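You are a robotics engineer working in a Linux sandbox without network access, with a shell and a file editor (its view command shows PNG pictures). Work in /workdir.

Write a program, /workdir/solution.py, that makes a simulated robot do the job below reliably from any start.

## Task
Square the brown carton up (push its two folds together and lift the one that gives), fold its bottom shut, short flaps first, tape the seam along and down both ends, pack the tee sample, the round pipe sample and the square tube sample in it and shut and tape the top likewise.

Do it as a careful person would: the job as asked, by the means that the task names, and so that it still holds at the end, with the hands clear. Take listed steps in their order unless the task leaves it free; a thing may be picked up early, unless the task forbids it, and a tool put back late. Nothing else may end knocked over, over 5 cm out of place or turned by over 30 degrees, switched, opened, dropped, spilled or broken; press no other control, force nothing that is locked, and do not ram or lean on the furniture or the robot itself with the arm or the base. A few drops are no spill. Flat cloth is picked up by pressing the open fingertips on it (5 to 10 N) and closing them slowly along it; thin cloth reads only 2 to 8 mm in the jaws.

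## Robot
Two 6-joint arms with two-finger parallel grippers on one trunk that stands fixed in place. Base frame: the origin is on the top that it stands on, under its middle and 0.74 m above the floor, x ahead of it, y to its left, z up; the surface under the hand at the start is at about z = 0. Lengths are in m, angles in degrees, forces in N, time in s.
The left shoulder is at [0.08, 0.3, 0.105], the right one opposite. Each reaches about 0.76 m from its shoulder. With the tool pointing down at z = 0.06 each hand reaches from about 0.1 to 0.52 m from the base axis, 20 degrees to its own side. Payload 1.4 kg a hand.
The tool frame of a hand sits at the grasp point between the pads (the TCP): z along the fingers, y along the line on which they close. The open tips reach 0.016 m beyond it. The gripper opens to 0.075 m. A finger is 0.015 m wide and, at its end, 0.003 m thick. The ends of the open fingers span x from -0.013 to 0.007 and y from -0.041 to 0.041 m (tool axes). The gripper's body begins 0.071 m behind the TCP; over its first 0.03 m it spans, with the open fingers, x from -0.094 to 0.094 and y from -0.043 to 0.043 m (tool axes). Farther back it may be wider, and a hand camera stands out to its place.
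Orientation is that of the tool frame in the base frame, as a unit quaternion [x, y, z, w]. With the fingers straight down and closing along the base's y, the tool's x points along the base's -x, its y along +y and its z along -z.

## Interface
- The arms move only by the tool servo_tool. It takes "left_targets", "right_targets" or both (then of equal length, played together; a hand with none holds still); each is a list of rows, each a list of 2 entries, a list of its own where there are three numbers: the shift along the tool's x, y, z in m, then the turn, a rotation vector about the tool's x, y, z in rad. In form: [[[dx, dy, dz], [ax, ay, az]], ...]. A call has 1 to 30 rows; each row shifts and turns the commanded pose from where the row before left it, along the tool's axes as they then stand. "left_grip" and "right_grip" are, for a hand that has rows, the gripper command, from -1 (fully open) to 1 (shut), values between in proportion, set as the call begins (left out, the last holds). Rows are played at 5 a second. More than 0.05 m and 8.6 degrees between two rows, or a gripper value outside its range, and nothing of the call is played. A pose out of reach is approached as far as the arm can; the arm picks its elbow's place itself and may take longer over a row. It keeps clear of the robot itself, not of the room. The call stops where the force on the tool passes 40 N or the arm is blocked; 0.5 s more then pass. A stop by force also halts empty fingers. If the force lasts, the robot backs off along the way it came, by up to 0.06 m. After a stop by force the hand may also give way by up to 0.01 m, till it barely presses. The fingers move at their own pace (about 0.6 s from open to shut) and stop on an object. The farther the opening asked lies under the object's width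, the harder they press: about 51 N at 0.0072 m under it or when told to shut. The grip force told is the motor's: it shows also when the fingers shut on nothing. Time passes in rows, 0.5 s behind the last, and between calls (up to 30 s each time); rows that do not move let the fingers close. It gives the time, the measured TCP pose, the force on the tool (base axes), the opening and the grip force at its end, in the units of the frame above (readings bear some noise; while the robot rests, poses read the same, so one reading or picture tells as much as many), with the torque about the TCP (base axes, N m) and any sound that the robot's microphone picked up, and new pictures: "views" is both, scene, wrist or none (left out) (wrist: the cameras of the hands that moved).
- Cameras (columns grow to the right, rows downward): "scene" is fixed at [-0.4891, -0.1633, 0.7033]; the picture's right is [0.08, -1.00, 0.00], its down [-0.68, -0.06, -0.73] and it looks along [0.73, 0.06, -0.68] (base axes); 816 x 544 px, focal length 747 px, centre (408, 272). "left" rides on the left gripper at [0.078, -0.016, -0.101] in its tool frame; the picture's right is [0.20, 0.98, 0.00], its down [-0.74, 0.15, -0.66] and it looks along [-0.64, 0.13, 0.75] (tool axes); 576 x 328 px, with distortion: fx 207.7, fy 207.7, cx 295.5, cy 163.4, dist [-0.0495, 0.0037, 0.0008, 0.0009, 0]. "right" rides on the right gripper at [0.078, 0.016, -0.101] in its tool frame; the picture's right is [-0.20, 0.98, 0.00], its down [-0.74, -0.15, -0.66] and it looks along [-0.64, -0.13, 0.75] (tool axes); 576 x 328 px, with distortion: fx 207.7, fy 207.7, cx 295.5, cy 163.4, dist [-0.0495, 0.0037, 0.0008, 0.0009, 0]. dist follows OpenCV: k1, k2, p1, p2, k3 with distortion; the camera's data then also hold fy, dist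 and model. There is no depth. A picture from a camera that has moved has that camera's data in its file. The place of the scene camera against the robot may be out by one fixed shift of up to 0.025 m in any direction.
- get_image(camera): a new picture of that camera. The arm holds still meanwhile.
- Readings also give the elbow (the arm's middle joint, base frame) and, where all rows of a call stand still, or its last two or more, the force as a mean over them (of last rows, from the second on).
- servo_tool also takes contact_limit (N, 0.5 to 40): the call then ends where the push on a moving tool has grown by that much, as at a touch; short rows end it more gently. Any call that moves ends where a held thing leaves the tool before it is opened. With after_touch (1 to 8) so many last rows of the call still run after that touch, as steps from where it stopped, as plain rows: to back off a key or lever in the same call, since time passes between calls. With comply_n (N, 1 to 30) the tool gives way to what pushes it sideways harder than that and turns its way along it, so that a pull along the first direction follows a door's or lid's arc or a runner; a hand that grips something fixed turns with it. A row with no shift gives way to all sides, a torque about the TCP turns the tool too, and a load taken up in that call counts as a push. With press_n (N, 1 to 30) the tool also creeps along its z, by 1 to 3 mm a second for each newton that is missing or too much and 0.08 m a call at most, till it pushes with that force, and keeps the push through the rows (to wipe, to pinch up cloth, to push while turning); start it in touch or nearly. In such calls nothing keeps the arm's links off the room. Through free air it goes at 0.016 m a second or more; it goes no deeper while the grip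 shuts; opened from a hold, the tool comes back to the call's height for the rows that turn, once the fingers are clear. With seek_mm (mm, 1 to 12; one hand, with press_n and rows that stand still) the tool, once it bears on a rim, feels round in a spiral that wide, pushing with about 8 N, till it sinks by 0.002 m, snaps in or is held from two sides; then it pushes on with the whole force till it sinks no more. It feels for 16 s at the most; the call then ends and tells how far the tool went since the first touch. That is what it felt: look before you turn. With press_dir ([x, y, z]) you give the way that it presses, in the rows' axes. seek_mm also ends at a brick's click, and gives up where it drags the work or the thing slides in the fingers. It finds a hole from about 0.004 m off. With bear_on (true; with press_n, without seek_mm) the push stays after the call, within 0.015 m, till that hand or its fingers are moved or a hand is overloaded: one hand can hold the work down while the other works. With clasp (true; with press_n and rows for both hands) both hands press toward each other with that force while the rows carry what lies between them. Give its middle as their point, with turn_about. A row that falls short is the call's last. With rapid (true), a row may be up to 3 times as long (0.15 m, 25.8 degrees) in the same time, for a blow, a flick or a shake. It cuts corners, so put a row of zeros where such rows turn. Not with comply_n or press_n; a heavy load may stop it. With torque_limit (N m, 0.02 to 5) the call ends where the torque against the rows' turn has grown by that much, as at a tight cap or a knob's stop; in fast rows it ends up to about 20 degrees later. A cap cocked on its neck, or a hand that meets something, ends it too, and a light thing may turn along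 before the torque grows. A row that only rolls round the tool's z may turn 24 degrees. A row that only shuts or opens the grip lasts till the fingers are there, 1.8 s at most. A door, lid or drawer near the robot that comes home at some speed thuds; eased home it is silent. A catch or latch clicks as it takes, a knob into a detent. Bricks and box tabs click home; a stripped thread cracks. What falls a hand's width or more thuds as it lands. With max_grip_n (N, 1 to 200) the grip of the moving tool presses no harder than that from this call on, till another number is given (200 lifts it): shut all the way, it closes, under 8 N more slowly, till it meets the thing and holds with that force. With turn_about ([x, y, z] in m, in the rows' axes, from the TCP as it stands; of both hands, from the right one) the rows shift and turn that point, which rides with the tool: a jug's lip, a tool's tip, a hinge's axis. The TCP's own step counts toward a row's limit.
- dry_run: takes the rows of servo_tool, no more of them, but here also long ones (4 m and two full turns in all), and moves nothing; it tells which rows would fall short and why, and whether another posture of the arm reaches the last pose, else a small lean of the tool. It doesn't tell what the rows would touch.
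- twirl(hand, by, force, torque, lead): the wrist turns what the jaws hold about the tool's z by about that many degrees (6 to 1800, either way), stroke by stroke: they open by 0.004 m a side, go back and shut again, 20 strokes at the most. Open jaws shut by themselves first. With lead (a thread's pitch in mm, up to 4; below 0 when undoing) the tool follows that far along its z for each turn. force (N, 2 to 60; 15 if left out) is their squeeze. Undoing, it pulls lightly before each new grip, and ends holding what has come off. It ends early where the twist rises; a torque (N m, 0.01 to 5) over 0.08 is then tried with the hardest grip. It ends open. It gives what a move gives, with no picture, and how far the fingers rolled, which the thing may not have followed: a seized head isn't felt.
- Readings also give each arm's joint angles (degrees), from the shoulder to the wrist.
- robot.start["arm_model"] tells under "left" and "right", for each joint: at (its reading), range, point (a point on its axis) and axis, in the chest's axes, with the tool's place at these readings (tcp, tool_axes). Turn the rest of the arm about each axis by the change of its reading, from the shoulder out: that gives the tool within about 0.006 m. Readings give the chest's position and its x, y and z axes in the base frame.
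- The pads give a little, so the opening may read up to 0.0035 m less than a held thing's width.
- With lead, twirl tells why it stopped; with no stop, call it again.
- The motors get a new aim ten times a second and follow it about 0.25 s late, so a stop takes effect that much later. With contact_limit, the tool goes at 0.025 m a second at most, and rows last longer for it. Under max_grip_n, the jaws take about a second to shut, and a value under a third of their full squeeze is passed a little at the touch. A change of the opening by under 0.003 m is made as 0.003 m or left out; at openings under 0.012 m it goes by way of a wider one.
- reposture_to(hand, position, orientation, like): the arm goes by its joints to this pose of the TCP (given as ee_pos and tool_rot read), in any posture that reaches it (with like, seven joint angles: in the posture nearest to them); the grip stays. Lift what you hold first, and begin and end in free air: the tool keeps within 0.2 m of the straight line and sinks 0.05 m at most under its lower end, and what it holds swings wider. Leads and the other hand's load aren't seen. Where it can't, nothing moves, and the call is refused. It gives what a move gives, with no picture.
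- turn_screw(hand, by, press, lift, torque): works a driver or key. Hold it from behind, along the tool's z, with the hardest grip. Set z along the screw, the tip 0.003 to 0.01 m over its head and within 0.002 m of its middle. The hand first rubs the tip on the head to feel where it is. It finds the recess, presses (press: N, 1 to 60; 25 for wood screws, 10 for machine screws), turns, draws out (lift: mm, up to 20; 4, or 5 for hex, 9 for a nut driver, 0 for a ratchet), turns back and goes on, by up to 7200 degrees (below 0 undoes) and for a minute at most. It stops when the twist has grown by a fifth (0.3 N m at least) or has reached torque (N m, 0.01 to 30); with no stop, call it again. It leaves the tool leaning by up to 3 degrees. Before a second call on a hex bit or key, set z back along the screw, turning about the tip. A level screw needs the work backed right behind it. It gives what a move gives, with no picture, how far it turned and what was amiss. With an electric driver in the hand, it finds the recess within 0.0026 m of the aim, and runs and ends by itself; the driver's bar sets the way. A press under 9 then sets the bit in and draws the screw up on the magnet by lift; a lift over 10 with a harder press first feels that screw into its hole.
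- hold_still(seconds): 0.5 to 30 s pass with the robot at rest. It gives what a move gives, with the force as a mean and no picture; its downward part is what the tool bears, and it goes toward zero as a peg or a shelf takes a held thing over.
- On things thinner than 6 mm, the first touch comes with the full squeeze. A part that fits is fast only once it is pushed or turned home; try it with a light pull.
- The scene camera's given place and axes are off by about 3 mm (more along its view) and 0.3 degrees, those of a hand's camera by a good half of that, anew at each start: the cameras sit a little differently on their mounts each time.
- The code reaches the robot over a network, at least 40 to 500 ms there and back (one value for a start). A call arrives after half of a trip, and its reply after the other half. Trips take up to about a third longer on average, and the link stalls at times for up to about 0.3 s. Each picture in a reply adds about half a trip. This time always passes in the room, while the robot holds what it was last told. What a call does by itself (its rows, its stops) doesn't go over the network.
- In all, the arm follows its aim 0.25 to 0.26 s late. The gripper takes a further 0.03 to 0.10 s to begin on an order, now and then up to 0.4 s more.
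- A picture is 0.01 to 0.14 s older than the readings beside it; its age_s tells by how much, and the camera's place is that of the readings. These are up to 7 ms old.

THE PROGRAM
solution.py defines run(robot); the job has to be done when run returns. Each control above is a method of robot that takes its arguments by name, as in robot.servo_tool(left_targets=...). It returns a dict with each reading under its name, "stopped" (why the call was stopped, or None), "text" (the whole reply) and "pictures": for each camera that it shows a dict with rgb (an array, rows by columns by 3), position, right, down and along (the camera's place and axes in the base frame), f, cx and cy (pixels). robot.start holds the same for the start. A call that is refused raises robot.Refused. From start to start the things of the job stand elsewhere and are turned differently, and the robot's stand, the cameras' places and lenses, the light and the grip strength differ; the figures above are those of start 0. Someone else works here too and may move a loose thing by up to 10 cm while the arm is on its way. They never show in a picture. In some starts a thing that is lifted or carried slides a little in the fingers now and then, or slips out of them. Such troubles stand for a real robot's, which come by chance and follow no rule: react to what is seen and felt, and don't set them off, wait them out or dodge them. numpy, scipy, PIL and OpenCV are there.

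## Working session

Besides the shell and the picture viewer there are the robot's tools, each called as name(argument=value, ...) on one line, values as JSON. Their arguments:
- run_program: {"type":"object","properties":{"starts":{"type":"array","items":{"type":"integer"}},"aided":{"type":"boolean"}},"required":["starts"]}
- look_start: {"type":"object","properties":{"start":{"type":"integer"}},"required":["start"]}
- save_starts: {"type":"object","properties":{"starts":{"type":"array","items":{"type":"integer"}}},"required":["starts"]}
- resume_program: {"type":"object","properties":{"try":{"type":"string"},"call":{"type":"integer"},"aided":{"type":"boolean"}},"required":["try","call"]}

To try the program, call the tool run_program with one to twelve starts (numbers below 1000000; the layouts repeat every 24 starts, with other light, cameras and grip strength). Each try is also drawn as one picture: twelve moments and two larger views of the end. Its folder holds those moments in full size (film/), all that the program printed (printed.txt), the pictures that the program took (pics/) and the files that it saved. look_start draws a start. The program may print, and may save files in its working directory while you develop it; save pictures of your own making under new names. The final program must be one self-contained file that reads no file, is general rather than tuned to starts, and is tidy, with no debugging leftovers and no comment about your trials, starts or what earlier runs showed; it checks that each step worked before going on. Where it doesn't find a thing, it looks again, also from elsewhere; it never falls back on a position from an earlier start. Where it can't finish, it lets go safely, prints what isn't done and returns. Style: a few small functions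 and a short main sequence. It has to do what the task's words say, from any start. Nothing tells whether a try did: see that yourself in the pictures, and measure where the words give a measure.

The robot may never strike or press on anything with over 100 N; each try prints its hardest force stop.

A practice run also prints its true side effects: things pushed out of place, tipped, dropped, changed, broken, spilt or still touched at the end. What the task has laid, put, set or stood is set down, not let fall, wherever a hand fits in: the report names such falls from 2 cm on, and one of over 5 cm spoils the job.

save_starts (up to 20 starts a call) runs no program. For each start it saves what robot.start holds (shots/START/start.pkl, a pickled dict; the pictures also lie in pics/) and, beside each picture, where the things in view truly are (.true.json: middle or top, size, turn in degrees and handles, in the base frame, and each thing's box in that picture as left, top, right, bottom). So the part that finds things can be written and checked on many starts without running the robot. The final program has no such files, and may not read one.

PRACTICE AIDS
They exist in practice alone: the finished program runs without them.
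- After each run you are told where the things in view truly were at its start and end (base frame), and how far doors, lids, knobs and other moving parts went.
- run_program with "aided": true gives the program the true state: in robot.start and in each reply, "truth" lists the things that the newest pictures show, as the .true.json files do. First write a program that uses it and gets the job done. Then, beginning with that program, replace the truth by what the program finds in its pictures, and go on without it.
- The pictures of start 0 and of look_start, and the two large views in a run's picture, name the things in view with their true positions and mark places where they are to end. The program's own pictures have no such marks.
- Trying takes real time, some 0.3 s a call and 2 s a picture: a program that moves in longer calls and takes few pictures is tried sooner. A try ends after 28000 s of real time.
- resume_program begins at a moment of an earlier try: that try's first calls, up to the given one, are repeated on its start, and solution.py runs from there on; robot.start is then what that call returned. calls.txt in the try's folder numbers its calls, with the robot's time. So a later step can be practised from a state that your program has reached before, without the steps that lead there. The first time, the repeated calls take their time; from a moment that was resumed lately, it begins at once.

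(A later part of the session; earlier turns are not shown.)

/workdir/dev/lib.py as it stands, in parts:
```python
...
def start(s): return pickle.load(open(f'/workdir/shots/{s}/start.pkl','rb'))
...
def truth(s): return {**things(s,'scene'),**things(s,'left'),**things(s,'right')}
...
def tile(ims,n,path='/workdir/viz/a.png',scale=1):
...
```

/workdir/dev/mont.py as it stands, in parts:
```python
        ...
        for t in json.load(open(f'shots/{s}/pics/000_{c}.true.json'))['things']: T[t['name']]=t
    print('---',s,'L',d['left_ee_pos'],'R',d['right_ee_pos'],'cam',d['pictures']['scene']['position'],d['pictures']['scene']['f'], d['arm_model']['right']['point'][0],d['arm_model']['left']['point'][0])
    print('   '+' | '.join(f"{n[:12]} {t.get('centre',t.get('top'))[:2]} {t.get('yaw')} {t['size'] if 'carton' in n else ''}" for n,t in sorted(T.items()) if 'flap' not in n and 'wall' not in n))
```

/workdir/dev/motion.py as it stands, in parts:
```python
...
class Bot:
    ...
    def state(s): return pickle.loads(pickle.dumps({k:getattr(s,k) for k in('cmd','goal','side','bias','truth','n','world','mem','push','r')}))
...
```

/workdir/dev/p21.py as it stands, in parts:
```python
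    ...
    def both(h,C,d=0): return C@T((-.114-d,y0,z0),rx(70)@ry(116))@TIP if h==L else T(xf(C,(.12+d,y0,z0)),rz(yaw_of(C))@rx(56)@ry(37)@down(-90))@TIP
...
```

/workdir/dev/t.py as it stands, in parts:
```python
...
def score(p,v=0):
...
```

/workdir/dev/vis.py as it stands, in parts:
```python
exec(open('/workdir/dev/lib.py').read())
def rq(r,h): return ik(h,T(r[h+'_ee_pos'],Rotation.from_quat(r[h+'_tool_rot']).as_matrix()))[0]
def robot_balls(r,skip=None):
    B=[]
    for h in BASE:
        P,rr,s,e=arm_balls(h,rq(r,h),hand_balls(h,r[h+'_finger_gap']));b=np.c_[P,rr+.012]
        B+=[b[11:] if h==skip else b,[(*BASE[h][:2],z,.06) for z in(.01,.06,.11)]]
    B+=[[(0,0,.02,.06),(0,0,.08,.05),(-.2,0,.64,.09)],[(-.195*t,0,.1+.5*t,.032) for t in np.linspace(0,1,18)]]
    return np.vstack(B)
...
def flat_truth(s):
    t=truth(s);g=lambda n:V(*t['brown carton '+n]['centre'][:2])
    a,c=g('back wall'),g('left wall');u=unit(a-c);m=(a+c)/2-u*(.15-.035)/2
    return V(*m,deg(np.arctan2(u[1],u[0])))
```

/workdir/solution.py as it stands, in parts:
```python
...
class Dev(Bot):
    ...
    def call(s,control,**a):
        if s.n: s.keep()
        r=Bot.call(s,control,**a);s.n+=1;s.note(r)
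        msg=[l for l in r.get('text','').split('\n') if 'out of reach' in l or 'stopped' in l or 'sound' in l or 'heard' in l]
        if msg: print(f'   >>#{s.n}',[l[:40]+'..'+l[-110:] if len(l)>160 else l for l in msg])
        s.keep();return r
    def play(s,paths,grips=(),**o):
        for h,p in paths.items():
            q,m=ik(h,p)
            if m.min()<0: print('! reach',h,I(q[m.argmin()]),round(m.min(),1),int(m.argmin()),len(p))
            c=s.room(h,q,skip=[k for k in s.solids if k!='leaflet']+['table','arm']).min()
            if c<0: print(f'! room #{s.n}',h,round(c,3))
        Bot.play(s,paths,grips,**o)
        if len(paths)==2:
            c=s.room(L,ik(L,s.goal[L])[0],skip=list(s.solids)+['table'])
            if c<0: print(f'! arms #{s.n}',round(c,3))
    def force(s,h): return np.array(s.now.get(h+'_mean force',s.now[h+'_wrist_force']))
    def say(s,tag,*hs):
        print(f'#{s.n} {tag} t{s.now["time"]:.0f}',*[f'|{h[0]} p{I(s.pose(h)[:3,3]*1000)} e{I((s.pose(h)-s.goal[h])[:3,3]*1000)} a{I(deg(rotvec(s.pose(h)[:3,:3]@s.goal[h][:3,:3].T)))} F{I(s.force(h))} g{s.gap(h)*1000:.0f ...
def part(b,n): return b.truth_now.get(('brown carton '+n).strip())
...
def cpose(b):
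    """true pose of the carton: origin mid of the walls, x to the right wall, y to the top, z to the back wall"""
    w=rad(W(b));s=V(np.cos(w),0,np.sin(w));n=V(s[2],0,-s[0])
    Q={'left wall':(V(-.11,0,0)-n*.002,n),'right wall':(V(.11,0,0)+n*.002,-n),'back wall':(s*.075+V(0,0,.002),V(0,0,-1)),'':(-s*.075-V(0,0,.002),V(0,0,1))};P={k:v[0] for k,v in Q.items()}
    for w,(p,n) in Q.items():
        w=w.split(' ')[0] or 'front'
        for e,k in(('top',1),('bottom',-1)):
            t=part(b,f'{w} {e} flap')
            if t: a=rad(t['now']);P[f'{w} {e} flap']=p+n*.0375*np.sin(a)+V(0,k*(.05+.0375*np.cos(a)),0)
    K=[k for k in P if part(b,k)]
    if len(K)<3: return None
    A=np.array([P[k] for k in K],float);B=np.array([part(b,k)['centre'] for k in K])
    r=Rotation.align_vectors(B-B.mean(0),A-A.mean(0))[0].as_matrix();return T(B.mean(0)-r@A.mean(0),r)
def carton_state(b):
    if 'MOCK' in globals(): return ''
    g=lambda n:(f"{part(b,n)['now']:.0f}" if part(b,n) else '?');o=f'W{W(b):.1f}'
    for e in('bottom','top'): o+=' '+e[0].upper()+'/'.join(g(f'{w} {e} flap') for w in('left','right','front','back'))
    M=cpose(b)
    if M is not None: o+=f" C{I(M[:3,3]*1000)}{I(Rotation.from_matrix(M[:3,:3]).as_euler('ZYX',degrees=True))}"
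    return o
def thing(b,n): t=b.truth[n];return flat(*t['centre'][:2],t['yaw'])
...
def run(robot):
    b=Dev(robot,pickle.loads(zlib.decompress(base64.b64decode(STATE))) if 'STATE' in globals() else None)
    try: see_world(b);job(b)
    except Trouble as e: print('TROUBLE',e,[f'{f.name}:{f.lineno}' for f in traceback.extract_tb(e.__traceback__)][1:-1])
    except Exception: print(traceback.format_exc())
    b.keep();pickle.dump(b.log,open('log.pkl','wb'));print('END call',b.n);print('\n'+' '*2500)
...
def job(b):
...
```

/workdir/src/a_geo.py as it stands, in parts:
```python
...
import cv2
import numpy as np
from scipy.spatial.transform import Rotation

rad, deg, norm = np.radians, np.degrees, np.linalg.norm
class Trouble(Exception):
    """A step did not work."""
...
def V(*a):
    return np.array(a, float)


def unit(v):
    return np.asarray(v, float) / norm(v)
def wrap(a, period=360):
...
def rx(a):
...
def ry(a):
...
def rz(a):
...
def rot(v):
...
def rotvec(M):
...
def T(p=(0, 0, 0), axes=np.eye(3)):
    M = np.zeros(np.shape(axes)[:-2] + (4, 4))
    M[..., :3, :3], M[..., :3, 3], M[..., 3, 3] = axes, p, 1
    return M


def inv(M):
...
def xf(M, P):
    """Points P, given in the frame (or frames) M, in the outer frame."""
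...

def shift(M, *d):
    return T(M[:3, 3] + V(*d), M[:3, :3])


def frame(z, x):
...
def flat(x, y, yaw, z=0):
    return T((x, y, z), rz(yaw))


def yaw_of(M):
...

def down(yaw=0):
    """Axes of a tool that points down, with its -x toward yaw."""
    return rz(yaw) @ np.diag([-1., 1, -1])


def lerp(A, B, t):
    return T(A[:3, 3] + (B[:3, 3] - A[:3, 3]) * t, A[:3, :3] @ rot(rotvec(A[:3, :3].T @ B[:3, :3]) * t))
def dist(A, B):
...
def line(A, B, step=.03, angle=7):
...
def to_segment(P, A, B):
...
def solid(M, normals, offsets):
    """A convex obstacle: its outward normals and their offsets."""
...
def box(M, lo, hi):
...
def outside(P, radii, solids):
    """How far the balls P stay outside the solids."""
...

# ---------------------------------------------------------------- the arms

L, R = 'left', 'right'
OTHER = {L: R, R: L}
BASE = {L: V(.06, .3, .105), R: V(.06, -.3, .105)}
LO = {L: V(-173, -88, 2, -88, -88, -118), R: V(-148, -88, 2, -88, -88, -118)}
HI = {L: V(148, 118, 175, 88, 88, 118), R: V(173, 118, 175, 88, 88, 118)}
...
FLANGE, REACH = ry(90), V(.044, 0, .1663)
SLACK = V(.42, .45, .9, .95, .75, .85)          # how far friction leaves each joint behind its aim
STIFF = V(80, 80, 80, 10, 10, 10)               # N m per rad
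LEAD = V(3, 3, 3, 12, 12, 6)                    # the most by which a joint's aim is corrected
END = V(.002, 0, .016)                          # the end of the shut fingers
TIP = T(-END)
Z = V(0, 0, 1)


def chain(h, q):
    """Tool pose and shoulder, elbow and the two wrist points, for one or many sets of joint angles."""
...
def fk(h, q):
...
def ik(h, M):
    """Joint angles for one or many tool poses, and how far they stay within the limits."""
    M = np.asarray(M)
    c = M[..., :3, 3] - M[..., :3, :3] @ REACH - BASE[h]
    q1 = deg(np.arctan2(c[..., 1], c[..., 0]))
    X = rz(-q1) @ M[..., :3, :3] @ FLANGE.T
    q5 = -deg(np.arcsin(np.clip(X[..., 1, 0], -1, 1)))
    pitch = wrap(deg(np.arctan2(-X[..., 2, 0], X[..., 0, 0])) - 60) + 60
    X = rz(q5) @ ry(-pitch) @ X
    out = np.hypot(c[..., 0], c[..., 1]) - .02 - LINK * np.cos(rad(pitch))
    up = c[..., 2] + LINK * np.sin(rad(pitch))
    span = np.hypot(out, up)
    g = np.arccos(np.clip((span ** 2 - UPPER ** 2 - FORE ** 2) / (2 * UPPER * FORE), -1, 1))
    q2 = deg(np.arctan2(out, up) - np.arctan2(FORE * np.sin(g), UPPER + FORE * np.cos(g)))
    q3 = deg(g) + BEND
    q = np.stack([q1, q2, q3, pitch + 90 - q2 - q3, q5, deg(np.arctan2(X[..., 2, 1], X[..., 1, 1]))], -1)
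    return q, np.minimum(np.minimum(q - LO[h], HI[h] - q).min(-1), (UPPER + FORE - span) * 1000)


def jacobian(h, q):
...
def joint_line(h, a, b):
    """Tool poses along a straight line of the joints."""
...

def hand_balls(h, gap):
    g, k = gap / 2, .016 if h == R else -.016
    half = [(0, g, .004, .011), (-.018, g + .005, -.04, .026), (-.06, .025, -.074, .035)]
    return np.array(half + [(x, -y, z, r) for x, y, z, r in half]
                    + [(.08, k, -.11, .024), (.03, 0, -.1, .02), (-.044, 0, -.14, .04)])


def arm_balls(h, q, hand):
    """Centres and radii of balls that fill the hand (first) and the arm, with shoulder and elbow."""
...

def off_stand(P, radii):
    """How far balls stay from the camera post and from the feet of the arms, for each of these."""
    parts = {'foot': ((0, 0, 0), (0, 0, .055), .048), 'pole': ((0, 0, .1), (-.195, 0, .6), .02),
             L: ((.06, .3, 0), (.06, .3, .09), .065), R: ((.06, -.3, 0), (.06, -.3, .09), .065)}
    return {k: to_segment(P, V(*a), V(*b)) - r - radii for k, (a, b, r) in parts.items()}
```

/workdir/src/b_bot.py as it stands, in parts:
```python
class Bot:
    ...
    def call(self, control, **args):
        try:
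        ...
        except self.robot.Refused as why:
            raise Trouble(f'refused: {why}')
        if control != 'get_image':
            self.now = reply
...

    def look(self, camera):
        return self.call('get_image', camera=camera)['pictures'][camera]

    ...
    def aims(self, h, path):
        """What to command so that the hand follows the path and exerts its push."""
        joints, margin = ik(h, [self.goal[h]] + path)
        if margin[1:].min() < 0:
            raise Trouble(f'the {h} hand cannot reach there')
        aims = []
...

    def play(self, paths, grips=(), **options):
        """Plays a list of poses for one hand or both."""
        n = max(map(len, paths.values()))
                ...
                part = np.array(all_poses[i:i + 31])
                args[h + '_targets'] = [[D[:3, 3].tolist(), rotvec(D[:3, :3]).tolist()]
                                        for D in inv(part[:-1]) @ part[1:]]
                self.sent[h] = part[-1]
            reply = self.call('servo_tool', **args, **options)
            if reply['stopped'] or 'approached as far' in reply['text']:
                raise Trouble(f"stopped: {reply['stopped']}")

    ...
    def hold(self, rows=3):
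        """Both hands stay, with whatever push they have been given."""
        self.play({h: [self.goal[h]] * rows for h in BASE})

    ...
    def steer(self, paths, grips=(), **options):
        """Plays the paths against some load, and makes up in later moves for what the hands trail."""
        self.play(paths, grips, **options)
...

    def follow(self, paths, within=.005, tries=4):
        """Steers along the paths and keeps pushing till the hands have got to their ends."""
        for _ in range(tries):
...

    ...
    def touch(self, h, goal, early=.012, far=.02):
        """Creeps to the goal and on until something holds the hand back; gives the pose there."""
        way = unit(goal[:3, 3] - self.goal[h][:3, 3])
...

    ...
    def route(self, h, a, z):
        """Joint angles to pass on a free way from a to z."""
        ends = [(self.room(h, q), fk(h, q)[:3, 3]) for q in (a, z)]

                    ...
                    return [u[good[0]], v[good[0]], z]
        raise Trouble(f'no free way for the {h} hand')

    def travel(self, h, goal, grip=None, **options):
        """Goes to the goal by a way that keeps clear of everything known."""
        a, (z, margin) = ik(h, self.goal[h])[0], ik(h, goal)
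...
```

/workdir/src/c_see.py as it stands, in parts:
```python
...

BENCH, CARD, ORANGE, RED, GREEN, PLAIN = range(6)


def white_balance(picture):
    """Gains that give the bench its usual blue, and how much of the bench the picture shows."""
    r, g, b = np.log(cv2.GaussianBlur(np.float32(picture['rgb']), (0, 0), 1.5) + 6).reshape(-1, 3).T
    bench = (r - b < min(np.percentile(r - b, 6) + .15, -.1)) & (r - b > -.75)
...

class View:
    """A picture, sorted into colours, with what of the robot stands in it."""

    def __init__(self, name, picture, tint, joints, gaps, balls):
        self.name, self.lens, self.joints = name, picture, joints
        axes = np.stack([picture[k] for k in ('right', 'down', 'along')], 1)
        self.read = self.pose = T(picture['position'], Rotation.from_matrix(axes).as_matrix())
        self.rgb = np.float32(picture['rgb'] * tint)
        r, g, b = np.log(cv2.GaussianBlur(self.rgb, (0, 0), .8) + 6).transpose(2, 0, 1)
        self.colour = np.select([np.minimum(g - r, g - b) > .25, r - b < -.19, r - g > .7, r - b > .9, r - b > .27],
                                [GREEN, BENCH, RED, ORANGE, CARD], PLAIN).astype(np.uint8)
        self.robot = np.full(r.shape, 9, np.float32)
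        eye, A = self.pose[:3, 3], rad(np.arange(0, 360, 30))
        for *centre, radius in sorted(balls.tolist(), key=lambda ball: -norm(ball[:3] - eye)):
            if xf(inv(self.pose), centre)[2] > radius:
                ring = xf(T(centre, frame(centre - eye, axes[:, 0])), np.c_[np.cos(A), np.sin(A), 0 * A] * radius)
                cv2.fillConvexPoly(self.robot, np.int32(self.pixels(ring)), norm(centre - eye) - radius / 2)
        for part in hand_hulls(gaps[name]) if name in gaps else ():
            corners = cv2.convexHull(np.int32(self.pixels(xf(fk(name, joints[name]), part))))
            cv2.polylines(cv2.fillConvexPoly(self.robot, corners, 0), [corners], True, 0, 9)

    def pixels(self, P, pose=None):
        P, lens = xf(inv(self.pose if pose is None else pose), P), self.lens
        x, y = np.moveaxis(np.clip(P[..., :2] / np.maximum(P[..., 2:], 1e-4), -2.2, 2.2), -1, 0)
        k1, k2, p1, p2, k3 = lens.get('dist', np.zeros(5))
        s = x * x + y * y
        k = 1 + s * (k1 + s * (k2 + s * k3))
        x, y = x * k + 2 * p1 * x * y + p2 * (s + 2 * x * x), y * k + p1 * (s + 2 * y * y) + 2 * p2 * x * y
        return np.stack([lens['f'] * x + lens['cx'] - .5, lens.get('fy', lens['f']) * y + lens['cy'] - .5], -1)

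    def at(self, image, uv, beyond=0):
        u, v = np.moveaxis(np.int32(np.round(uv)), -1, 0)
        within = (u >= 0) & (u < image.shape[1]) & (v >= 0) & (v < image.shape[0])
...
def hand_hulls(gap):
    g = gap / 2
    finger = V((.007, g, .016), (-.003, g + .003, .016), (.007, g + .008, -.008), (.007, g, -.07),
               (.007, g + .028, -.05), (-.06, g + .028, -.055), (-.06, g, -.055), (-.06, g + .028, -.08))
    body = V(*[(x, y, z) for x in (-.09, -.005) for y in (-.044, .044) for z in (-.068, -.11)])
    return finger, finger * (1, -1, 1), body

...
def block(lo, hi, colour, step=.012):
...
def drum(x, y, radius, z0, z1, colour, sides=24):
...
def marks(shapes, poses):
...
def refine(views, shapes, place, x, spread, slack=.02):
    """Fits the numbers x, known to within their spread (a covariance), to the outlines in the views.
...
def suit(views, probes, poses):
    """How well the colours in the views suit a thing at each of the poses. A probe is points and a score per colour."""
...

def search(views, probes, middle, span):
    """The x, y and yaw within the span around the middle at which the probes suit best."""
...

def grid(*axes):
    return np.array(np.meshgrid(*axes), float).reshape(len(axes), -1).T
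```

View /workdir/viz/a.png

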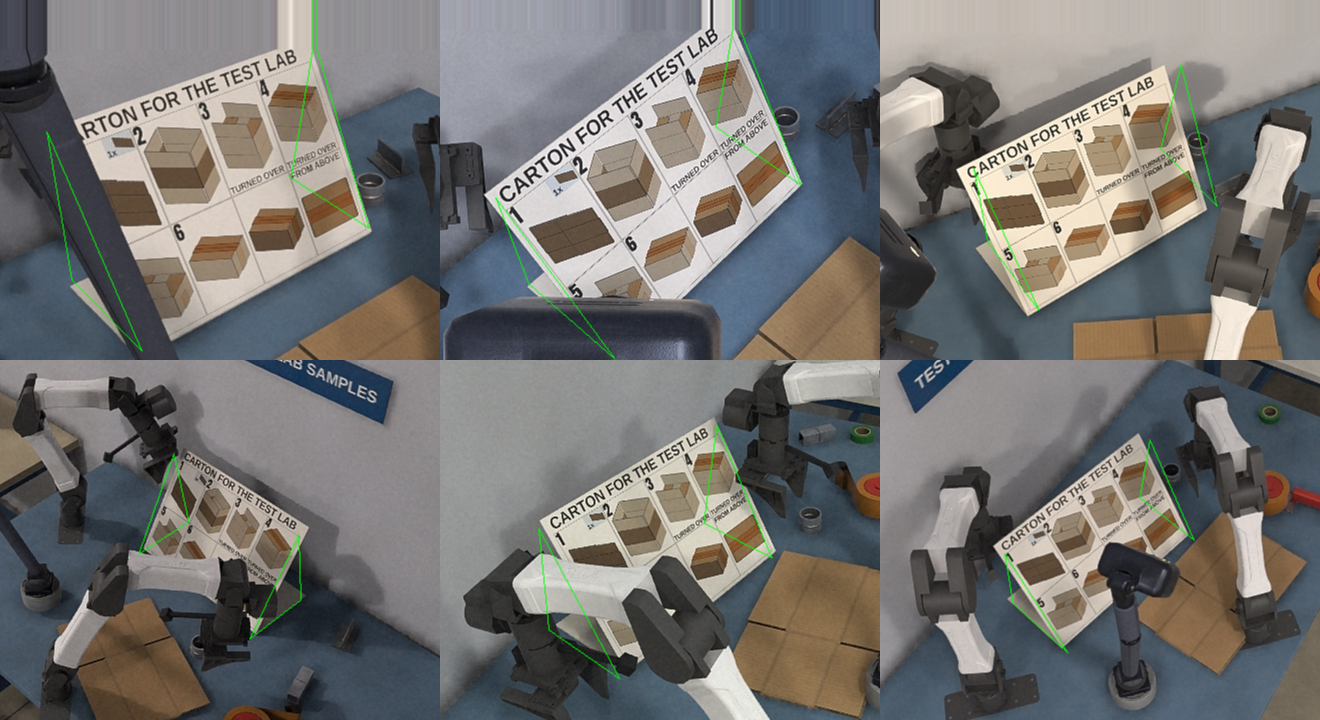

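```bash
cd /workdir && mkdir -p old2 && cp src/*.py dev/harness.py dev/vis.py mk.sh old2/ && git init -q . 2>/dev/null; python3 - <<'E'
import re,os
g=open('src/a_geo.py').read()
g=g.replace("""import numpy as np
from scipy.spatial""","""import numpy as np
from scipy.linalg import block_diag
from scipy.spatial""")
g=g.replace("""    return np.array(a, float)


def unit""","""    return np.stack(np.broadcast_arrays(*a), -1).astype(float)


def unit""")
g=g.replace("M = np.zeros(np.shape(axes)[:-2] + (4, 4))","M = np.zeros(np.broadcast_shapes(np.shape(p)[:-1], np.shape(axes)[:-2]) + (4, 4))")
g=g.replace("""def shift(M, *d):
    return T(M[:3, 3] + V(*d), M[:3, :3])""","""def shift(M, d):
    return T(d) @ M""")
g=g.replace("return T((x, y, z), rz(yaw))","return T(V(x, y, z), rz(yaw))")
g=g.replace('''def down(yaw=0):
    """Axes of a tool that points down, with its -x toward yaw."""
    return rz(yaw) @ np.diag([-1., 1, -1])


''','')
g=g.replace('''# ---------------------------------------------------------------- the arms
''','''def grid(*axes):
    return np.array(np.meshgrid(*axes), float).reshape(len(axes), -1).T


def optimise(score, middle, span, step, count):
    """The numbers within the span around the middle for which score(*numbers) is highest."""
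    rng = np.random.default_rng(0)
    tries = middle + np.vstack([0 * span, rng.uniform(-1, 1, (count, len(span))) * span])
    for size in (.8, .5, .3, .15, 0):
        best = tries[np.argsort(-score(*tries.T))[:30]]
        tries = np.vstack([best, np.repeat(best, 12, 0) + rng.normal(size=(12 * len(best), len(span))) * step * size])
        tries = np.clip(tries, middle - span, middle + span)
    return tries[0]


def choose(room, usual, span, enough=.025):
    """Numbers near the usual ones for which room(*numbers) is enough, or else as large as can be."""
    usual, span = V(*usual), V(*span)
    return optimise(lambda *x: np.minimum(room(*x), enough) - .008 * norm((V(*x) - usual) / span, axis=-1),
                    usual, span, span / 3, 800)


# ---------------------------------------------------------------- the arms
''')
g=g.replace('''Z = V(0, 0, 1)

''','''X, Y, Z = np.eye(3)


def pointing(head, pitch, roll=0):
    """Axes of a tool that points toward head and down by pitch; unrolled, its camera is underneath."""
    return rz(head) @ ry(pitch) @ rx(roll) @ FLANGE


def tip(S, p, *angles):
    """The tool pose that has the fingers' end at p, pointing so, in the frame S."""
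    return S @ T(p, pointing(*angles)) @ TIP

''')
g=g.replace("""    X = rz(-q1) @ M[..., :3, :3] @ FLANGE.T
    q5 = -deg(np.arcsin(np.clip(X[..., 1, 0], -1, 1)))
    pitch = wrap(deg(np.arctan2(-X[..., 2, 0], X[..., 0, 0])) - 60) + 60
    X = rz(q5) @ ry(-pitch) @ X""","""    A = rz(-q1) @ M[..., :3, :3] @ FLANGE.T
    q5 = -deg(np.arcsin(np.clip(A[..., 1, 0], -1, 1)))
    pitch = wrap(deg(np.arctan2(-A[..., 2, 0], A[..., 0, 0])) - 60) + 60
    A = rz(q5) @ ry(-pitch) @ A""").replace("deg(np.arctan2(X[..., 2, 1], X[..., 1, 1]))","deg(np.arctan2(A[..., 2, 1], A[..., 1, 1]))")
g=g.replace("""    half = [(0, g, .004, .011), (-.018, g + .005, -.04, .026), (-.06, .025, -.074, .035)]
    return np.array(half + [(x, -y, z, r) for x, y, z, r in half]
""","""    half = [(0, g, .004, .011), (-.018, g + .005, -.04, .026), (-.06, .025, -.074, .035)]
    return np.array([(x, y * side, z, r) for x, y, z, r in half for side in (1, -1)]
""").replace("def hand_balls(h, gap):\n",'def hand_balls(h, gap):\n    """Centres and radii of balls that fill the hand, the two fingertips first."""\n')
i=g.index('def off_stand');g=g[:i]+'''STAND = {'foot': ((0, 0, 0), (0, 0, .055), .048), 'pole': ((0, 0, .1), (-.195, 0, .6), .035),
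         L: ((.06, .3, 0), (.06, .3, .09), .065), R: ((.06, -.3, 0), (.06, -.3, .09), .065)}


def off_stand(P, radii):
    """How far balls stay from the camera post and from the feet of the arms, for each of these."""
    return {k: to_segment(P, V(*a), V(*b)) - r - radii for k, (a, b, r) in STAND.items()}
'''
open('src/a_geo.py','w').write(g)

s=open('src/c_see.py').read();os.remove('src/c_see.py')
i=s.index('class View');j=s.index('    def pixels')
s=s[:i]+'''class View:
    """A picture, sorted into colours, with what of the robot stands in it."""

    def __init__(self, name, picture, tint, joints):
        self.name, self.lens, self.joints = name, picture, joints
        axes = np.stack([picture[k] for k in ('right', 'down', 'along')], 1)
        self.read = self.pose = T(picture['position'], Rotation.from_matrix(axes).as_matrix())
        self.rgb = np.float32(picture['rgb'] * tint)
        r, g, b = np.log(cv2.GaussianBlur(self.rgb, (0, 0), .8) + 6).transpose(2, 0, 1)
        self.colour = np.select([np.minimum(g - r, g - b) > .25, r - b < -.19, r - g > .7, r - b > .9, r - b > .27],
                                [GREEN, BENCH, RED, ORANGE, CARD], PLAIN).astype(np.uint8)
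        self.robot = np.full(r.shape, 9, np.float32)

    def camera(self, fix):
        """Where the camera truly is, if the readings are off by fix."""
        own = fix[SLOT[self.name]:]
        if self.name == 'scene':
            return shift(self.read, own[:3]) @ T(axes=rot(rad(own[3:6])))
        return fk(self.name, self.joints + own[:6]) @ inv(fk(self.name, self.joints)) @ self.read @ T(own[6:9])

    def mask(self, balls, gap):
        """Notes how far off the robot is in each pixel; a hand's own fingers count as 0."""
        eye, A = self.pose[:3, 3], rad(np.arange(0, 360, 30))
        for *centre, radius in sorted(balls.tolist(), key=lambda ball: -norm(ball[:3] - eye)):
            if xf(inv(self.pose), centre)[2] > radius:
                ring = xf(T(centre, frame(centre - eye, self.pose[:3, 0])), V(np.cos(A), np.sin(A), 0) * radius)
                cv2.fillConvexPoly(self.robot, np.int32(self.pixels(ring)), norm(centre - eye) - radius / 2)
        for part in hand_hulls(gap) if self.name in BASE else ():
            corners = cv2.convexHull(np.int32(self.pixels(xf(fk(self.name, self.joints), part), self.read)))
            cv2.polylines(cv2.fillConvexPoly(self.robot, corners, 0), [corners], True, 0, 9)

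'''+s[j:]
s=s.replace("BENCH, CARD, ORANGE, RED, GREEN, PLAIN = range(6)\n","""BENCH, CARD, ORANGE, RED, GREEN, PLAIN = range(6)

# How far the readings may be off: for each arm its joints and its camera's place, then the scene camera's pose.
DOUBT = V(*[.7, .7, .7, 2, 2, 2.5, .002, .002, .004] * 2, .013, .013, .013, .3, .3, .3)
SLOT = {L: 0, R: 9, 'scene': 18}
""")
s=s.replace("""    finger = V((.007, g, .016), (-.003, g + .003, .016), (.007, g + .008, -.008), (.007, g, -.07),
               (.007, g + .028, -.05), (-.06, g + .028, -.055), (-.06, g, -.055), (-.06, g + .028, -.08))
    body = V(*[(x, y, z) for x in (-.09, -.005) for y in (-.044, .044) for z in (-.068, -.11)])
    return finger, finger * (1, -1, 1), body""","""    finger = np.array([(.007, g, .016), (-.003, g + .003, .016), (.007, g + .008, -.008), (.007, g, -.07),
                       (.007, g + .028, -.05), (-.06, g + .028, -.055), (-.06, g, -.055), (-.06, g + .028, -.08)])
    return finger, finger * (1, -1, 1), grid((-.09, -.005), (-.044, .044), (-.068, -.11))""")
s=s[:s.index('def search')].rstrip()+'\n'
open('src/b_see.py','w').write(s);os.remove('src/b_bot.py')
E
cat > src/c_bot.py <<'E'


# ---------------------------------------------------------------- moving

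class Bot:
    """Moves the two soft arms, allowing for their friction, their misreadings and the forces that they are to exert."""

    def __init__(self, robot):
        self.robot, self.now = robot, robot.start
        self.fix, self.doubt, self.tints = 0 * DOUBT, np.diag(DOUBT ** 2), {}
        self.sent = {h: self.reading(h) for h in BASE}   # as commanded
        self.goal = {h: self.pose(h) for h in BASE}      # as meant
        self.side = {h: np.zeros(6) for h in BASE}       # which way each joint went last
        self.bias = {h: np.zeros(6) for h in BASE}
        self.push = {h: [] for h in BASE}                # (force, its point in the tool frame)
        self.load = {h: np.zeros((0, 4)) for h in BASE}  # balls that fill what the hand holds
        self.solids = {}

    def call(self, control, **args):
        try:
            reply = getattr(self.robot, control)(**args)
        except self.robot.Refused as why:
            raise Trouble(f'refused: {why}')
        if control != 'get_image':
            self.now = reply
        return reply

    def reading(self, h):
        return T(self.now[h + '_ee_pos'], Rotation.from_quat(self.now[h + '_tool_rot']).as_matrix())

    def offsets(self, h):
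        return self.fix[SLOT[h]:][:6]

    def joints(self, h):
        return ik(h, self.reading(h))[0] + self.offsets(h)

    def pose(self, h):
        return fk(h, self.joints(h))

    def gap(self, h):
        return self.now[h + '_finger_gap']

    def view(self, name, picture):
        self.tints[name] = max(self.tints.get(name, (-1, 1)), white_balance(picture), key=lambda tint: tint[0])
        view = View(name, picture, self.tints[name][1], ik(name, self.reading(name))[0] if name in BASE else None)
        view.pose = view.camera(self.fix)
        balls = [[(*p, r + .006) for p in np.linspace(a, b, 16)] for a, b, r in STAND.values()] + [[(-.2, 0, .64, .09)]]
        for h in BASE:
            P, r, _, _ = self.balls(h, self.joints(h))
            balls.append(np.c_[P, r + .012][np.r_[9:len(r) - 11, -9:0] if h == name else slice(None)])
        view.mask(np.vstack(balls), self.gap(name) if name in BASE else 0)
        return view

    def look(self, *cameras):
        return [self.view(c, self.call('get_image', camera=c)['pictures'][c]) for c in cameras or SLOT]

    def correct(self, fix, doubt):
        """Takes over a better guess at the misreadings."""
        for h in BASE:
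            self.goal[h] = fk(h, ik(h, self.goal[h])[0] + fix[SLOT[h]:][:6] - self.offsets(h))
        self.fix, self.doubt = fix, doubt + np.diag(DOUBT ** 2) * .002

    def aims(self, h, path):
        """What to command so that the hand follows the path and exerts its push."""
        joints, margin = ik(h, [self.goal[h]] + path)
        if margin[1:].min() < -2:
            raise Trouble(f'the {h} hand cannot reach there')
        aims = []
        for M, before, q in zip(path, joints, joints[1:]):
            self.side[h] = np.clip(self.side[h] + (q - before) / .2, -1, 1)
            wrench = sum((np.r_[F, np.cross(M[:3, :3] @ p, F)] for F, p in self.push[h]), np.zeros(6))
            lead = SLACK * self.side[h] + self.bias[h] + deg(jacobian(h, q).T @ wrench / STIFF)
            aims.append(fk(h, np.clip(q + lead - self.offsets(h), LO[h], HI[h])))
        self.goal[h] = path[-1]
        return aims

    def play(self, paths, grips=(), **options):
        """Plays a list of poses for one hand or both."""
        n = max(map(len, paths.values()))
        aims = {h: self.aims(h, list(p) + [p[-1]] * (n - len(p))) for h, p in paths.items()}
        poses = {h: [self.sent[h]] for h in paths}
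        for i in range(n):
            k = max(len(line(poses[h][-1], aims[h][i], .048, 8.3)) for h in paths)
            for h, done in poses.items():
                done += [lerp(done[-1], aims[h][i], (j + 1) / k) for j in range(k)]
        for i in range(0, len(poses[h]) - 1, 30):
            args = {h + '_grip': g for h, g in dict(grips).items()}
            for h, all_poses in poses.items():
                part = np.array(all_poses[i:i + 31])
                args[h + '_targets'] = [[D[:3, 3].tolist(), rotvec(D[:3, :3]).tolist()]
                                        for D in inv(part[:-1]) @ part[1:]]
                self.sent[h] = part[-1]
            reply = self.call('servo_tool', **args, **options)
            if reply['stopped'] or 'approached as far' in reply['text']:
                for h in paths:
                    self.resume(h)
                raise Trouble(f"a move was stopped: {reply['stopped']}")

    def resume(self, h):
        """Starts afresh from where the hand is, after a call that ended early."""
        self.relax(h)
        self.sent[h], self.goal[h] = self.reading(h), self.pose(h)
        self.call('reposture_to', hand=h, position=self.now[h + '_ee_pos'], orientation=self.now[h + '_tool_rot'])

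    def move(self, h, goal, step=.03, wait=0, grip=None, **options):
        self.play({h: line(self.goal[h], goal, step) + [goal] * wait}, {} if grip is None else {h: grip}, **options)

    def moves(self, goals, step=.03):
        self.play({h: line(self.goal[h], goal, step) for h, goal in goals.items()})

    def nudge(self, h, d, step=.03, **options):
        self.move(h, shift(self.goal[h], d), step, **options)

    def hold(self, rows=3):
        """Both hands stay, with whatever push they have been given."""
        self.play({h: [self.goal[h]] * rows for h in BASE})

    def grip(self, h, value, **options):
        self.move(h, self.goal[h], wait=3, grip=value, **options)

    def press(self, h, force, at=END):
        self.push[h] = [(force, at)]
        self.move(h, self.goal[h], wait=2)

    def lag(self, h):
        return ik(h, self.goal[h])[0] - self.joints(h)

    def settle(self, *hands):
        """Takes out what is left between the goals and the readings."""
        for _ in range(3):
            hands = [h for h in hands if (V(*dist(self.pose(h), self.goal[h])) > (.0012, 1)).any()]
            for h in hands:
                off = abs(self.lag(h)) > .12
                self.side[h][off] = np.sign(self.lag(h)[off])
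                self.bias[h][off] += .8 * self.lag(h)[off]
            if hands:
                self.play({h: [self.goal[h]] for h in hands})

    def steer(self, paths, grips=(), **options):
        """Plays the paths against some load, and makes up in later moves for what the hands trail."""
        self.play(paths, grips, **options)
        for h in paths:
            self.bias[h] = np.clip(self.bias[h] + .7 * self.lag(h), -LEAD, LEAD)

    def follow(self, paths, within=.005, tries=4):
        """Steers along the paths and keeps pushing till the hands have got to their ends."""
        for _ in range(tries):
            self.steer(paths)
            if all(dist(self.pose(h), self.goal[h])[0] < within for h in paths):
                return True
            paths = {h: [self.goal[h]] for h in paths}
        return False

    def relax(self, *hands):
        for h in hands:
            self.push[h], self.bias[h] = [], np.zeros(6)

    def touch(self, h, goal, early=.008, far=.02):
        """Creeps to the goal and on until something holds the hand back; gives the pose there."""
        way = unit(goal[:3, 3] - self.goal[h][:3, 3])
        self.move(h, shift(goal, -way * early), .008)
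        least = np.inf
        for _ in range(int((early + far) / .004) + 1):
            lag = (self.goal[h] - self.pose(h))[:3, 3] @ way
            least = min(least, lag)
            if lag - least > .005:
                break
            self.nudge(h, way * .004, .002)
        return self.pose(h)

    def balls(self, h, q, gap=None):
        return arm_balls(h, q, np.vstack([hand_balls(h, self.gap(h) if gap is None else gap), self.load[h]]))

    def obstacles(self, skip=()):
        return [part for name, parts in self.solids.items() if name not in skip for part in parts]

    def room(self, h, q, skip=(), gap=None, more=(), other=None, tips=0):
        """How much room the arm has at one or many sets of joint angles; tips is added to that of the fingertips."""
        P, r, s, e = self.balls(h, q, gap)
        stand = off_stand(P, r)
        own = np.minimum(stand.pop(h), to_segment(P, s, e) - .039 - r)[..., :-11]
        gaps = [g.min(-1) for g in stand.values()] + [own.min(-1) - .005]
        if 'arm' not in skip:
            Q, t, _, _ = self.balls(OTHER[h], ik(OTHER[h], self.goal[OTHER[h]] if other is None else other)[0], gap)
            gaps.append((norm(P[..., None, :] - Q[..., None, :, :], axis=-1) - r[:, None] - t).min((-1, -2)) - .015)
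        r[:2] -= tips
        return np.min(gaps + [outside(P, r, self.obstacles(skip) + list(more)), (P[..., 2] - r).min(-1) + .008], 0)

    def fit(self, h, poses, skip=(), gap=0, more=(), other=None):
        """How well the arm fits at all of these tool poses, fingertips touching: above 0 where it does."""
        q, margin = ik(h, np.stack(np.broadcast_arrays(*poses), -3))
        return np.minimum((margin - 3) / 400, self.room(h, q, skip, gap, more, other, .03)).min(-1)

    def route(self, h, a, z):
        """Joint angles to pass on a free way from a to z."""
        ends = [(self.room(h, q), fk(h, q)[:3, 3]) for q in (a, z)]

        def free(u, v, need):
            q = np.linspace(u, v, 30)
            M, _, _, _, c = chain(h, q)
            for room, p in ends:
                need = np.minimum(need, room - .003 + .2 * norm(M[..., :3, 3] - p, axis=-1))
            outward = ((c - BASE[h]) * rz(q[..., 0])[..., 0]).sum(-1)
            return ((self.room(h, q) > need) & (outward > .05) & (q[..., 2] > 20)).all(0)

        if free(a, z, .03):
            return [z]
        rng, weight = np.random.default_rng(0), V(1.5, 1.5, 1, .6, .5, .4)
        for need, spread in ((.035, .8), (.03, 1.3), (.022, 1), (.015, 1.5), (.008, 1)):
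            via = a + (z - a) * rng.choice([0, .3, .5, .7, 1], (1500, 1))
            via += (rng.normal(size=via.shape) * 22 + V(0, -12, -6, 0, 0, 0)) * spread * rng.uniform(.2, 1, (1500, 1))
            via = np.clip(via, LO[h] + 8, HI[h] - 8)
            via = via[self.room(h, via) > need][:250]
            first, last = via[free(via * 0 + a, via, need)], via[free(via, via * 0 + z, need)]
            u, v = np.repeat(first, len(last), 0), np.tile(last, (len(first), 1))
            cost = sum(norm(d * weight, axis=-1) for d in (u - a, v - u, z - v))
            for batch in np.array_split(np.argsort(cost)[:600], 6) if len(cost) > 5 else ():
                good = batch[free(u[batch], v[batch], need)]
                if len(good):
                    return [u[good[0]], v[good[0]], z]
        raise Trouble(f'no free way for the {h} hand')

    def travel(self, h, goal, grip=None, **options):
        """Goes to the goal by a way that keeps clear of everything known."""
        a, (z, margin) = ik(h, self.goal[h])[0], ik(h, goal)
        if margin < 0:
            raise Trouble(f'the {h} hand cannot reach there')
        way = [a] + self.route(h, a, z)
        self.bias[h] *= 0
        path = [M for u, v in zip(way, way[1:]) for M in joint_line(h, u, v)]
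        self.play({h: path + [goal]}, {} if grip is None else {h: grip}, **options)

    def peer(self, h, target, way, distance=.3, roll=0):
        """Brings the hand's camera to look at the target, about along the way."""
        k = .016 if h == R else -.016

        def pose(head, pitch, roll, d):
            A = pointing(head, pitch, roll)
            ray = A @ unit((-.45, -k * 8, .88))
            return T(target - ray * d[..., None] - A @ V(.078, k, -.101), A), ray

        def room(*x):
            M, ray = pose(*x)
            q = ik(h, M)[0]
            compact = np.minimum(q[:, 2] - 35, 150 - q[:, 2]) / 400
            out = norm((xf(M, -REACH) - BASE[h])[:, :2], axis=-1) - .08
            return np.min([self.fit(h, [M], gap=None), compact, out, 0 * out + .04], 0) + .05 * (ray @ unit(way) - 1)

        x = choose(room, (deg(np.arctan2(*(target - BASE[h])[1::-1])), 60, roll, distance), (120, 70, 120, .1), .04)
        self.travel(h, pose(*x)[0], grip=1 if not len(self.load[h]) else None)
E
cat > src/d_things.py <<'E'


# ---------------------------------------------------------------- the things

LONG, SHORT, FLAP, WALL = .11, .075, .075, .004     # half sides within the carton, a flap's length, the card
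HINGE = V(.0465, .0505, .0465, .0505)               # from the middle of the walls to the hinge of each flap


class Thing:
    """Something on the bench at x (place, turn and what else may vary), with shapes, their poses and colour probes.

    A probe is a set of points with a score each for bench, card, orange, red, green and plain."""
    spread, parts = V(.02, .02, 8), T()[None]

    def __init__(self, *x):
        self.x = V(*x)

    @property
    def pose(self):
        return flat(*self.x[:3])

    def poses(self, x):
        return np.broadcast_to(flat(*x) @ self.parts, (len(self.shapes), 4, 4))

    def solids(self):
        return [solid(M, s.normals, s.offsets) for s, M in zip(self.shapes, self.poses(self.x))]


class Leaflet(Thing):
    name, parts = 'leaflet', T([(0, -.0965, 0), (0, 0, 0)], rx(V(-26.8, 0)))
    shapes = [block((-.21, 0, 0), (.21, .001, .297), PLAIN, .02),
              block((-.21, -.096, 0), (.21, .096, .001), PLAIN, .02)]
    probes = [(xf(parts[0], grid(np.linspace(-.2, .2, 9), [0], np.linspace(.008, .285, 7))), (-2, .5, .5, 0, -1, .5)),
              (xf(parts[0], grid([-.15, -.05, .05, .15], [0], [.05, .07, .17, .19])), (-1, .8, .8, 0, -1, -.4)),
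              (xf(parts[0], grid(np.linspace(-.2, .2, 9), [0], [.008])), (-1, -.5, -1, -1, -1, .4)),
              (grid(np.linspace(-.24, .24, 11), [-.112], [0]), (.7, .3, 0, 0, 0, -.7)),
              (grid([-.235, .235], [-.1, -.08], [0]), (.5, .2, 0, 0, 0, -.5))]

    def solids(self):
        return [solid(self.pose, [X, -X, Y, Z, (0, -.893, .451)], (.21, .21, .096, .265, .086))]


class Gun(Thing):
    name = 'tape gun'
    shapes = [drum(.038, .01, .053, .005, .053, ORANGE), drum(.038, .01, .037, .005, .055, RED),
              block((-.153, -.028, .015), (-.028, -.006, .043), RED, .008)]
    probes = [(grid(np.linspace(-.145, -.04, 8), [-.017], [.035]), (-.5, -.5, 0, 1, -.5, -.3)),
              (grid([.02, .056], [-.008, .028], [.055]), (-.3, -.3, 0, .6, -.3, -.2)),
              (rz(np.arange(0, 360, 45))[:, :, 0] * .045 + (.038, .01, .052), (-.4, 0, .6, 0, -.4, -.2))]

    def solids(self):
        return [box(self.pose, (-.154, -.03, 0), (0, 0, .045)), box(self.pose, (-.02, -.063, 0), (.154, .063, .058))]


class Carton(Thing):
    """x goes on with the angle of its walls and those of its upper flaps. It lies as long as its height is 0."""
    name, height, lower = 'carton', 0, np.zeros(4)
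    spread = V(.02, .02, 8, 1, 1, 1, 1, 1)
    shapes = ([block((0, -w, -h), (WALL, w, h), CARD) for w, h in zip((SHORT, LONG) * 2, HINGE)]
              + [block((-WALL / 2, WALL - w, 0), (WALL / 2, w - WALL, FLAP), CARD) for w in (SHORT, LONG) * 4])

    def poses(self, x):
        """Poses of the walls (facing +x, +y, -x, -y), their upper flaps and their lower flaps."""
        side = rz(-x[3])[:, 0] * SHORT
        middle = T(Z * self.height) if self.height else T(ry(-x[3])[:, 0] * SHORT + Z * WALL, rx(-90))
        walls = flat(*x[:3]) @ middle @ T([X * LONG, -side, -X * LONG, side], rz(V(90 - x[3], 90, 270 - x[3], 270)))
        return np.concatenate([walls] + [walls @ T(axes=rx(a)) @ T(V(WALL / 2, 0, HINGE), ry(-bent))
                                         for a, bent in ((0, x[4:]), (180, self.lower))])

    @property
    def probes(self):
        P = marks(self.shapes, self.poses(np.r_[0, 0, 0, self.x[3:]]))
        middle, half = (P.max(0) + P.min(0)) / 2, (P.max(0) - P.min(0)) / 2
        rim = grid(*[np.linspace(-1, 1, 7)] * 2, [0])
        return [(middle + (P[::len(P) // 70] - middle) * .9, (-1.5, 1, 1, 0, -.5, -.5)),
                (rim[abs(rim).max(1) == 1] * (half + .012) + middle * (1, 1, 0), (.3, -.3, 0, 0, 0, 0))]


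def locate(b, thing, views, x, slack):
    """Fits the thing's numbers and the robot's misreadings together; gives the share of outline met first."""
    n = len(x)
    x, spread, share = refine(views, thing.shapes, lambda x: (thing.poses(x[:n]), [v.camera(x[n:]) for v in views]),
                              np.r_[x, b.fix], block_diag(np.diag(thing.spread ** 2), b.doubt), slack)
    for view in views:
        view.pose = view.camera(b.fix)
    return share, x[:n], x[n:], spread[n:, n:]


def find(b, thing, views, span=(.13, .13, 30), slack=.02):
    """Looks for the thing within the span around where it was last; tells whether the views show it."""
    fit = locate(b, thing, views, thing.x, slack)
    if fit[0] < .7:
        span, step, probes = V(*span), V(.025, .025, 12), thing.probes
        where = optimise(lambda *x: suit(views, probes, flat(*x)), thing.x[:3], span, step,
                         int(np.prod(1 + 2 * span / step)))
        fit = max(fit, locate(b, thing, views, np.r_[where, thing.x[3:]], slack), key=lambda fit: fit[0])
    thing.share = fit[0]
    if fit[0] < .3:
        return False
    thing.x = fit[1]
    b.solids[thing.name] = thing.solids()
    if fit[0] > .5:
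        b.correct(*fit[2:])
    return True
E
cat > dev/harness.py <<'E'

# ---- development harness (not part of the final program)
import pickle,time,base64,zlib,traceback
np.set_printoptions(precision=4,suppress=True,linewidth=200)
def I(v): return '('+','.join(str(int(round(x))) for x in v)+')'
MM=V(1000,1000,1)
def pack(o):
    if isinstance(o,Thing): return ('THING',type(o).__name__,{k:pack(v) for k,v in o.__dict__.items() if k not in('shapes',)})
    if isinstance(o,dict): return {k:pack(v) for k,v in o.items()}
    if isinstance(o,list): return [pack(v) for v in o]
    return o
def unpack(o):
    if isinstance(o,tuple) and len(o)==3 and isinstance(o[0],str) and o[0]=='THING': t=globals()[o[1]].__new__(globals()[o[1]]);t.__dict__.update(unpack(o[2]));return t
    if isinstance(o,dict): return {k:unpack(v) for k,v in o.items()}
    if isinstance(o,list): return [unpack(v) for v in o]
    return o
class Dev(Job):
    def __init__(s,robot,state=None):
        Job.__init__(s,robot);s.n=0;s.truth={};s._log=[];s._views=[];s._marks={}
        if state: state.pop('r',0);state.pop('seen',0);s.__dict__.update(unpack(state))
        s.note(s.now)
    def note(s,r):
        s._seen={t['name']:t for t in r.get('truth',[]) or []};s.truth.update(s._seen)
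    def snap(s):
        d=pack({k:v for k,v in s.__dict__.items() if k not in('robot','now') and not k.startswith('_')})
        d['seen']=s._seen;d['r']={k:v for k,v in s.now.items() if k not in('pictures','truth','text')};return pickle.loads(pickle.dumps(d))
    def mark(s,name): s._marks[name]=s.snap();print(f'== {name} @{s.n} t{s.now["time"]:.0f}',carton_state(s))
    def call(s,control,**a):
        r=Job.call(s,control,**a);s.n+=1;s.note(r)
        msg=[l for l in r.get('text','').split('\n') if 'out of reach' in l or 'stopped' in l or 'sound' in l or 'heard' in l]
        if msg: print(f'   >>#{s.n}',[l[:40]+'..'+l[-110:] if len(l)>160 else l for l in msg])
        d=s.snap();s._log.append({k:d[k] for k in('n','seen','r','goal','fix','push')});return r
    def view(s,name,picture):
        v=Job.view(s,name,picture);v.n=s.n
        if SAVE: s._views.append((s.n,name,dict(picture,rgb=cv2.imencode('.png',picture['rgb'])[1]),s.snap()))
        return v
    def play(s,paths,grips=(),**o):
        for h,p in paths.items():
            q,m=ik(h,p)
            if m.min()<0: print('! reach',h,I(q[m.argmin()]),round(m.min(),1),int(m.argmin()),len(p))
            c=s.room(h,q,skip=[k for k in s.solids if k!='leaflet']+['arm'],tips=.05).min()
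            if c<-.005: print(f'! room #{s.n}',h,round(c,3))
        Job.play(s,paths,grips,**o)
    def force(s,h): return np.array(s.now.get(h+'_mean force',s.now[h+'_wrist_force']))
    def say(s,tag,*hs):
        print(f'#{s.n} {tag}',*[f'|{h[0]} p{I(s.pose(h)[:3,3]*1000)} e{I((s.pose(h)-s.goal[h])[:3,3]*1000)} a{I(deg(rotvec(s.pose(h)[:3,:3]@s.goal[h][:3,:3].T)))} F{I(s.force(h))} g{s.gap(h)*1000:.0f}' for h in hs],carton_state(s))
SAVE=True
def part(b,n): return b._seen.get(('brown carton '+n).strip())
def W(b):
    for k in('left','right','back'):
        t=part(b,k+' wall')
        if t: return 180-t['now'] if k=='back' else t['now']
    return 90
def cpose(b):
    """true pose of the carton: origin mid of the walls, x to the right wall, y to the top, z to the back wall"""
    w=rad(W(b));s=V(np.cos(w),0,np.sin(w));n=V(s[2],0,-s[0])
    Q={'left wall':(V(-.11,0,0)-n*.002,n),'right wall':(V(.11,0,0)+n*.002,-n),'back wall':(s*.075+V(0,0,.002),V(0,0,-1)),'':(-s*.075-V(0,0,.002),V(0,0,1))};P={k:v[0] for k,v in Q.items()}
    for w,(p,n) in Q.items():
        w=w.split(' ')[0] or 'front'
        for e,k in(('top',1),('bottom',-1)):
            t=part(b,f'{w} {e} flap')
            if t: a=rad(t['now']);P[f'{w} {e} flap']=p+n*.0375*np.sin(a)+V(0,k*((.0465 if w in('left','right') else .0505)+.0375*np.cos(a)),0)
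    K=[k for k in P if part(b,k)]
    if len(K)<3: return None
    A=np.array([P[k] for k in K],float);B=np.array([part(b,k)['centre'] for k in K])
    r=Rotation.align_vectors(B-B.mean(0),A-A.mean(0))[0].as_matrix();return T(B.mean(0)-r@A.mean(0),r)
def carton_state(b):
    if 'MOCK' in globals() or not b._seen: return ''
    g=lambda n:(f"{part(b,n)['now']:.0f}" if part(b,n) else '?');o=f'W{W(b):.1f}'
    for e in('bottom','top'):
        f='/'.join(g(f'{w} {e} flap') for w in('left','right','front','back'))
        if f.strip('-0?/'): o+=' '+e[0].upper()+f
    M=cpose(b)
    if M is not None: o+=f" C{I(M[:3,3]*1000)}{I(Rotation.from_matrix(M[:3,:3]).as_euler('ZYX',degrees=True))}"
    return o
def true_x(b,t):
    if t.name=='carton':
        M=cpose(b)
        if M is None: return None
        p=M[:3,3]-(0 if t.height else M[:3,0]*.075*np.cos(rad(W(b))));return V(*p[:2],yaw_of(M),W(b))
    k=[v for n,v in b._seen.items() if t.name in n]
    return V(*k[0]['centre'][:2],k[0].get('yaw',0)) if k else None
_find=find
def find(b,t,views,*a,**k):
    t0=time.time();ok=_find(b,t,views,*a,**k);x=true_x(b,t)
    if VERB: print(f'#{b.n} find {t.name} {len(views)}v {t.share:.2f} {I(t.x*np.r_[MM,[1]*(len(t.x)-3)]) if t.name=="carton" else I(t.x*MM)}','' if x is None else f'err {I((t.x[:2]-x[:2])*1000)}{np.round(wrap(t.x[2:len(x)]-x[2:]),1)}',f'{time.time()-t0:.1f}s')
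    return ok
VERB=True
def run(robot):
    st=None
    if 'STATES' in globals():
        S=[pickle.loads(zlib.decompress(base64.b64decode(x))) for x in STATES];st=min(S,key=lambda s:abs(s['r']['time']-robot.start['time'])+norm(np.subtract(s['r']['right_ee_pos'],robot.start['right_ee_pos'])))
    b=Dev(robot,st)
    try: job(b)
    except Trouble as e: print('TROUBLE',e,[f'{f.name}:{f.lineno}' for f in traceback.extract_tb(e.__traceback__)][1:-1])
    except Exception: print(traceback.format_exc())
    b.mark('end');pickle.dump({'log':b._log,'views':b._views,'marks':b._marks},open('log.pkl','wb'));print('\n'+' '*2500)
E
cat > mk.sh <<'E'
#!/bin/bash
# mk.sh [-r RUN MARK] files...   (RUN = prefix of run dirs; states of all its starts are embedded)
cd /workdir; cat src/[a-y]_*.py dev/harness.py > solution.py
if [ "$1" = -r ]; then python3 - "$2" "$3" >> solution.py <<'P'
import sys,glob,pickle,zlib,base64
o=[]
for d in sorted(x for p in sys.argv[1].split(',') for x in glob.glob('/workdir/runs/'+p+'*')):
    s=pickle.load(open(d+'/log.pkl','rb'))['marks'].get(sys.argv[2])
    if s: o.append(base64.b64encode(zlib.compress(pickle.dumps(s))));print(d.split('/')[-1],'call',s['n'],file=sys.stderr)
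print('STATES=%r'%o)
P
shift 3; fi
cat "$@" >> solution.py; python3 -c "import ast;ast.parse(open('/workdir/solution.py').read())"
E
ls runs | tail -5; nproc
```

```text
062_start12
064_start0
064_start12
064_start13
064_start34
2
```

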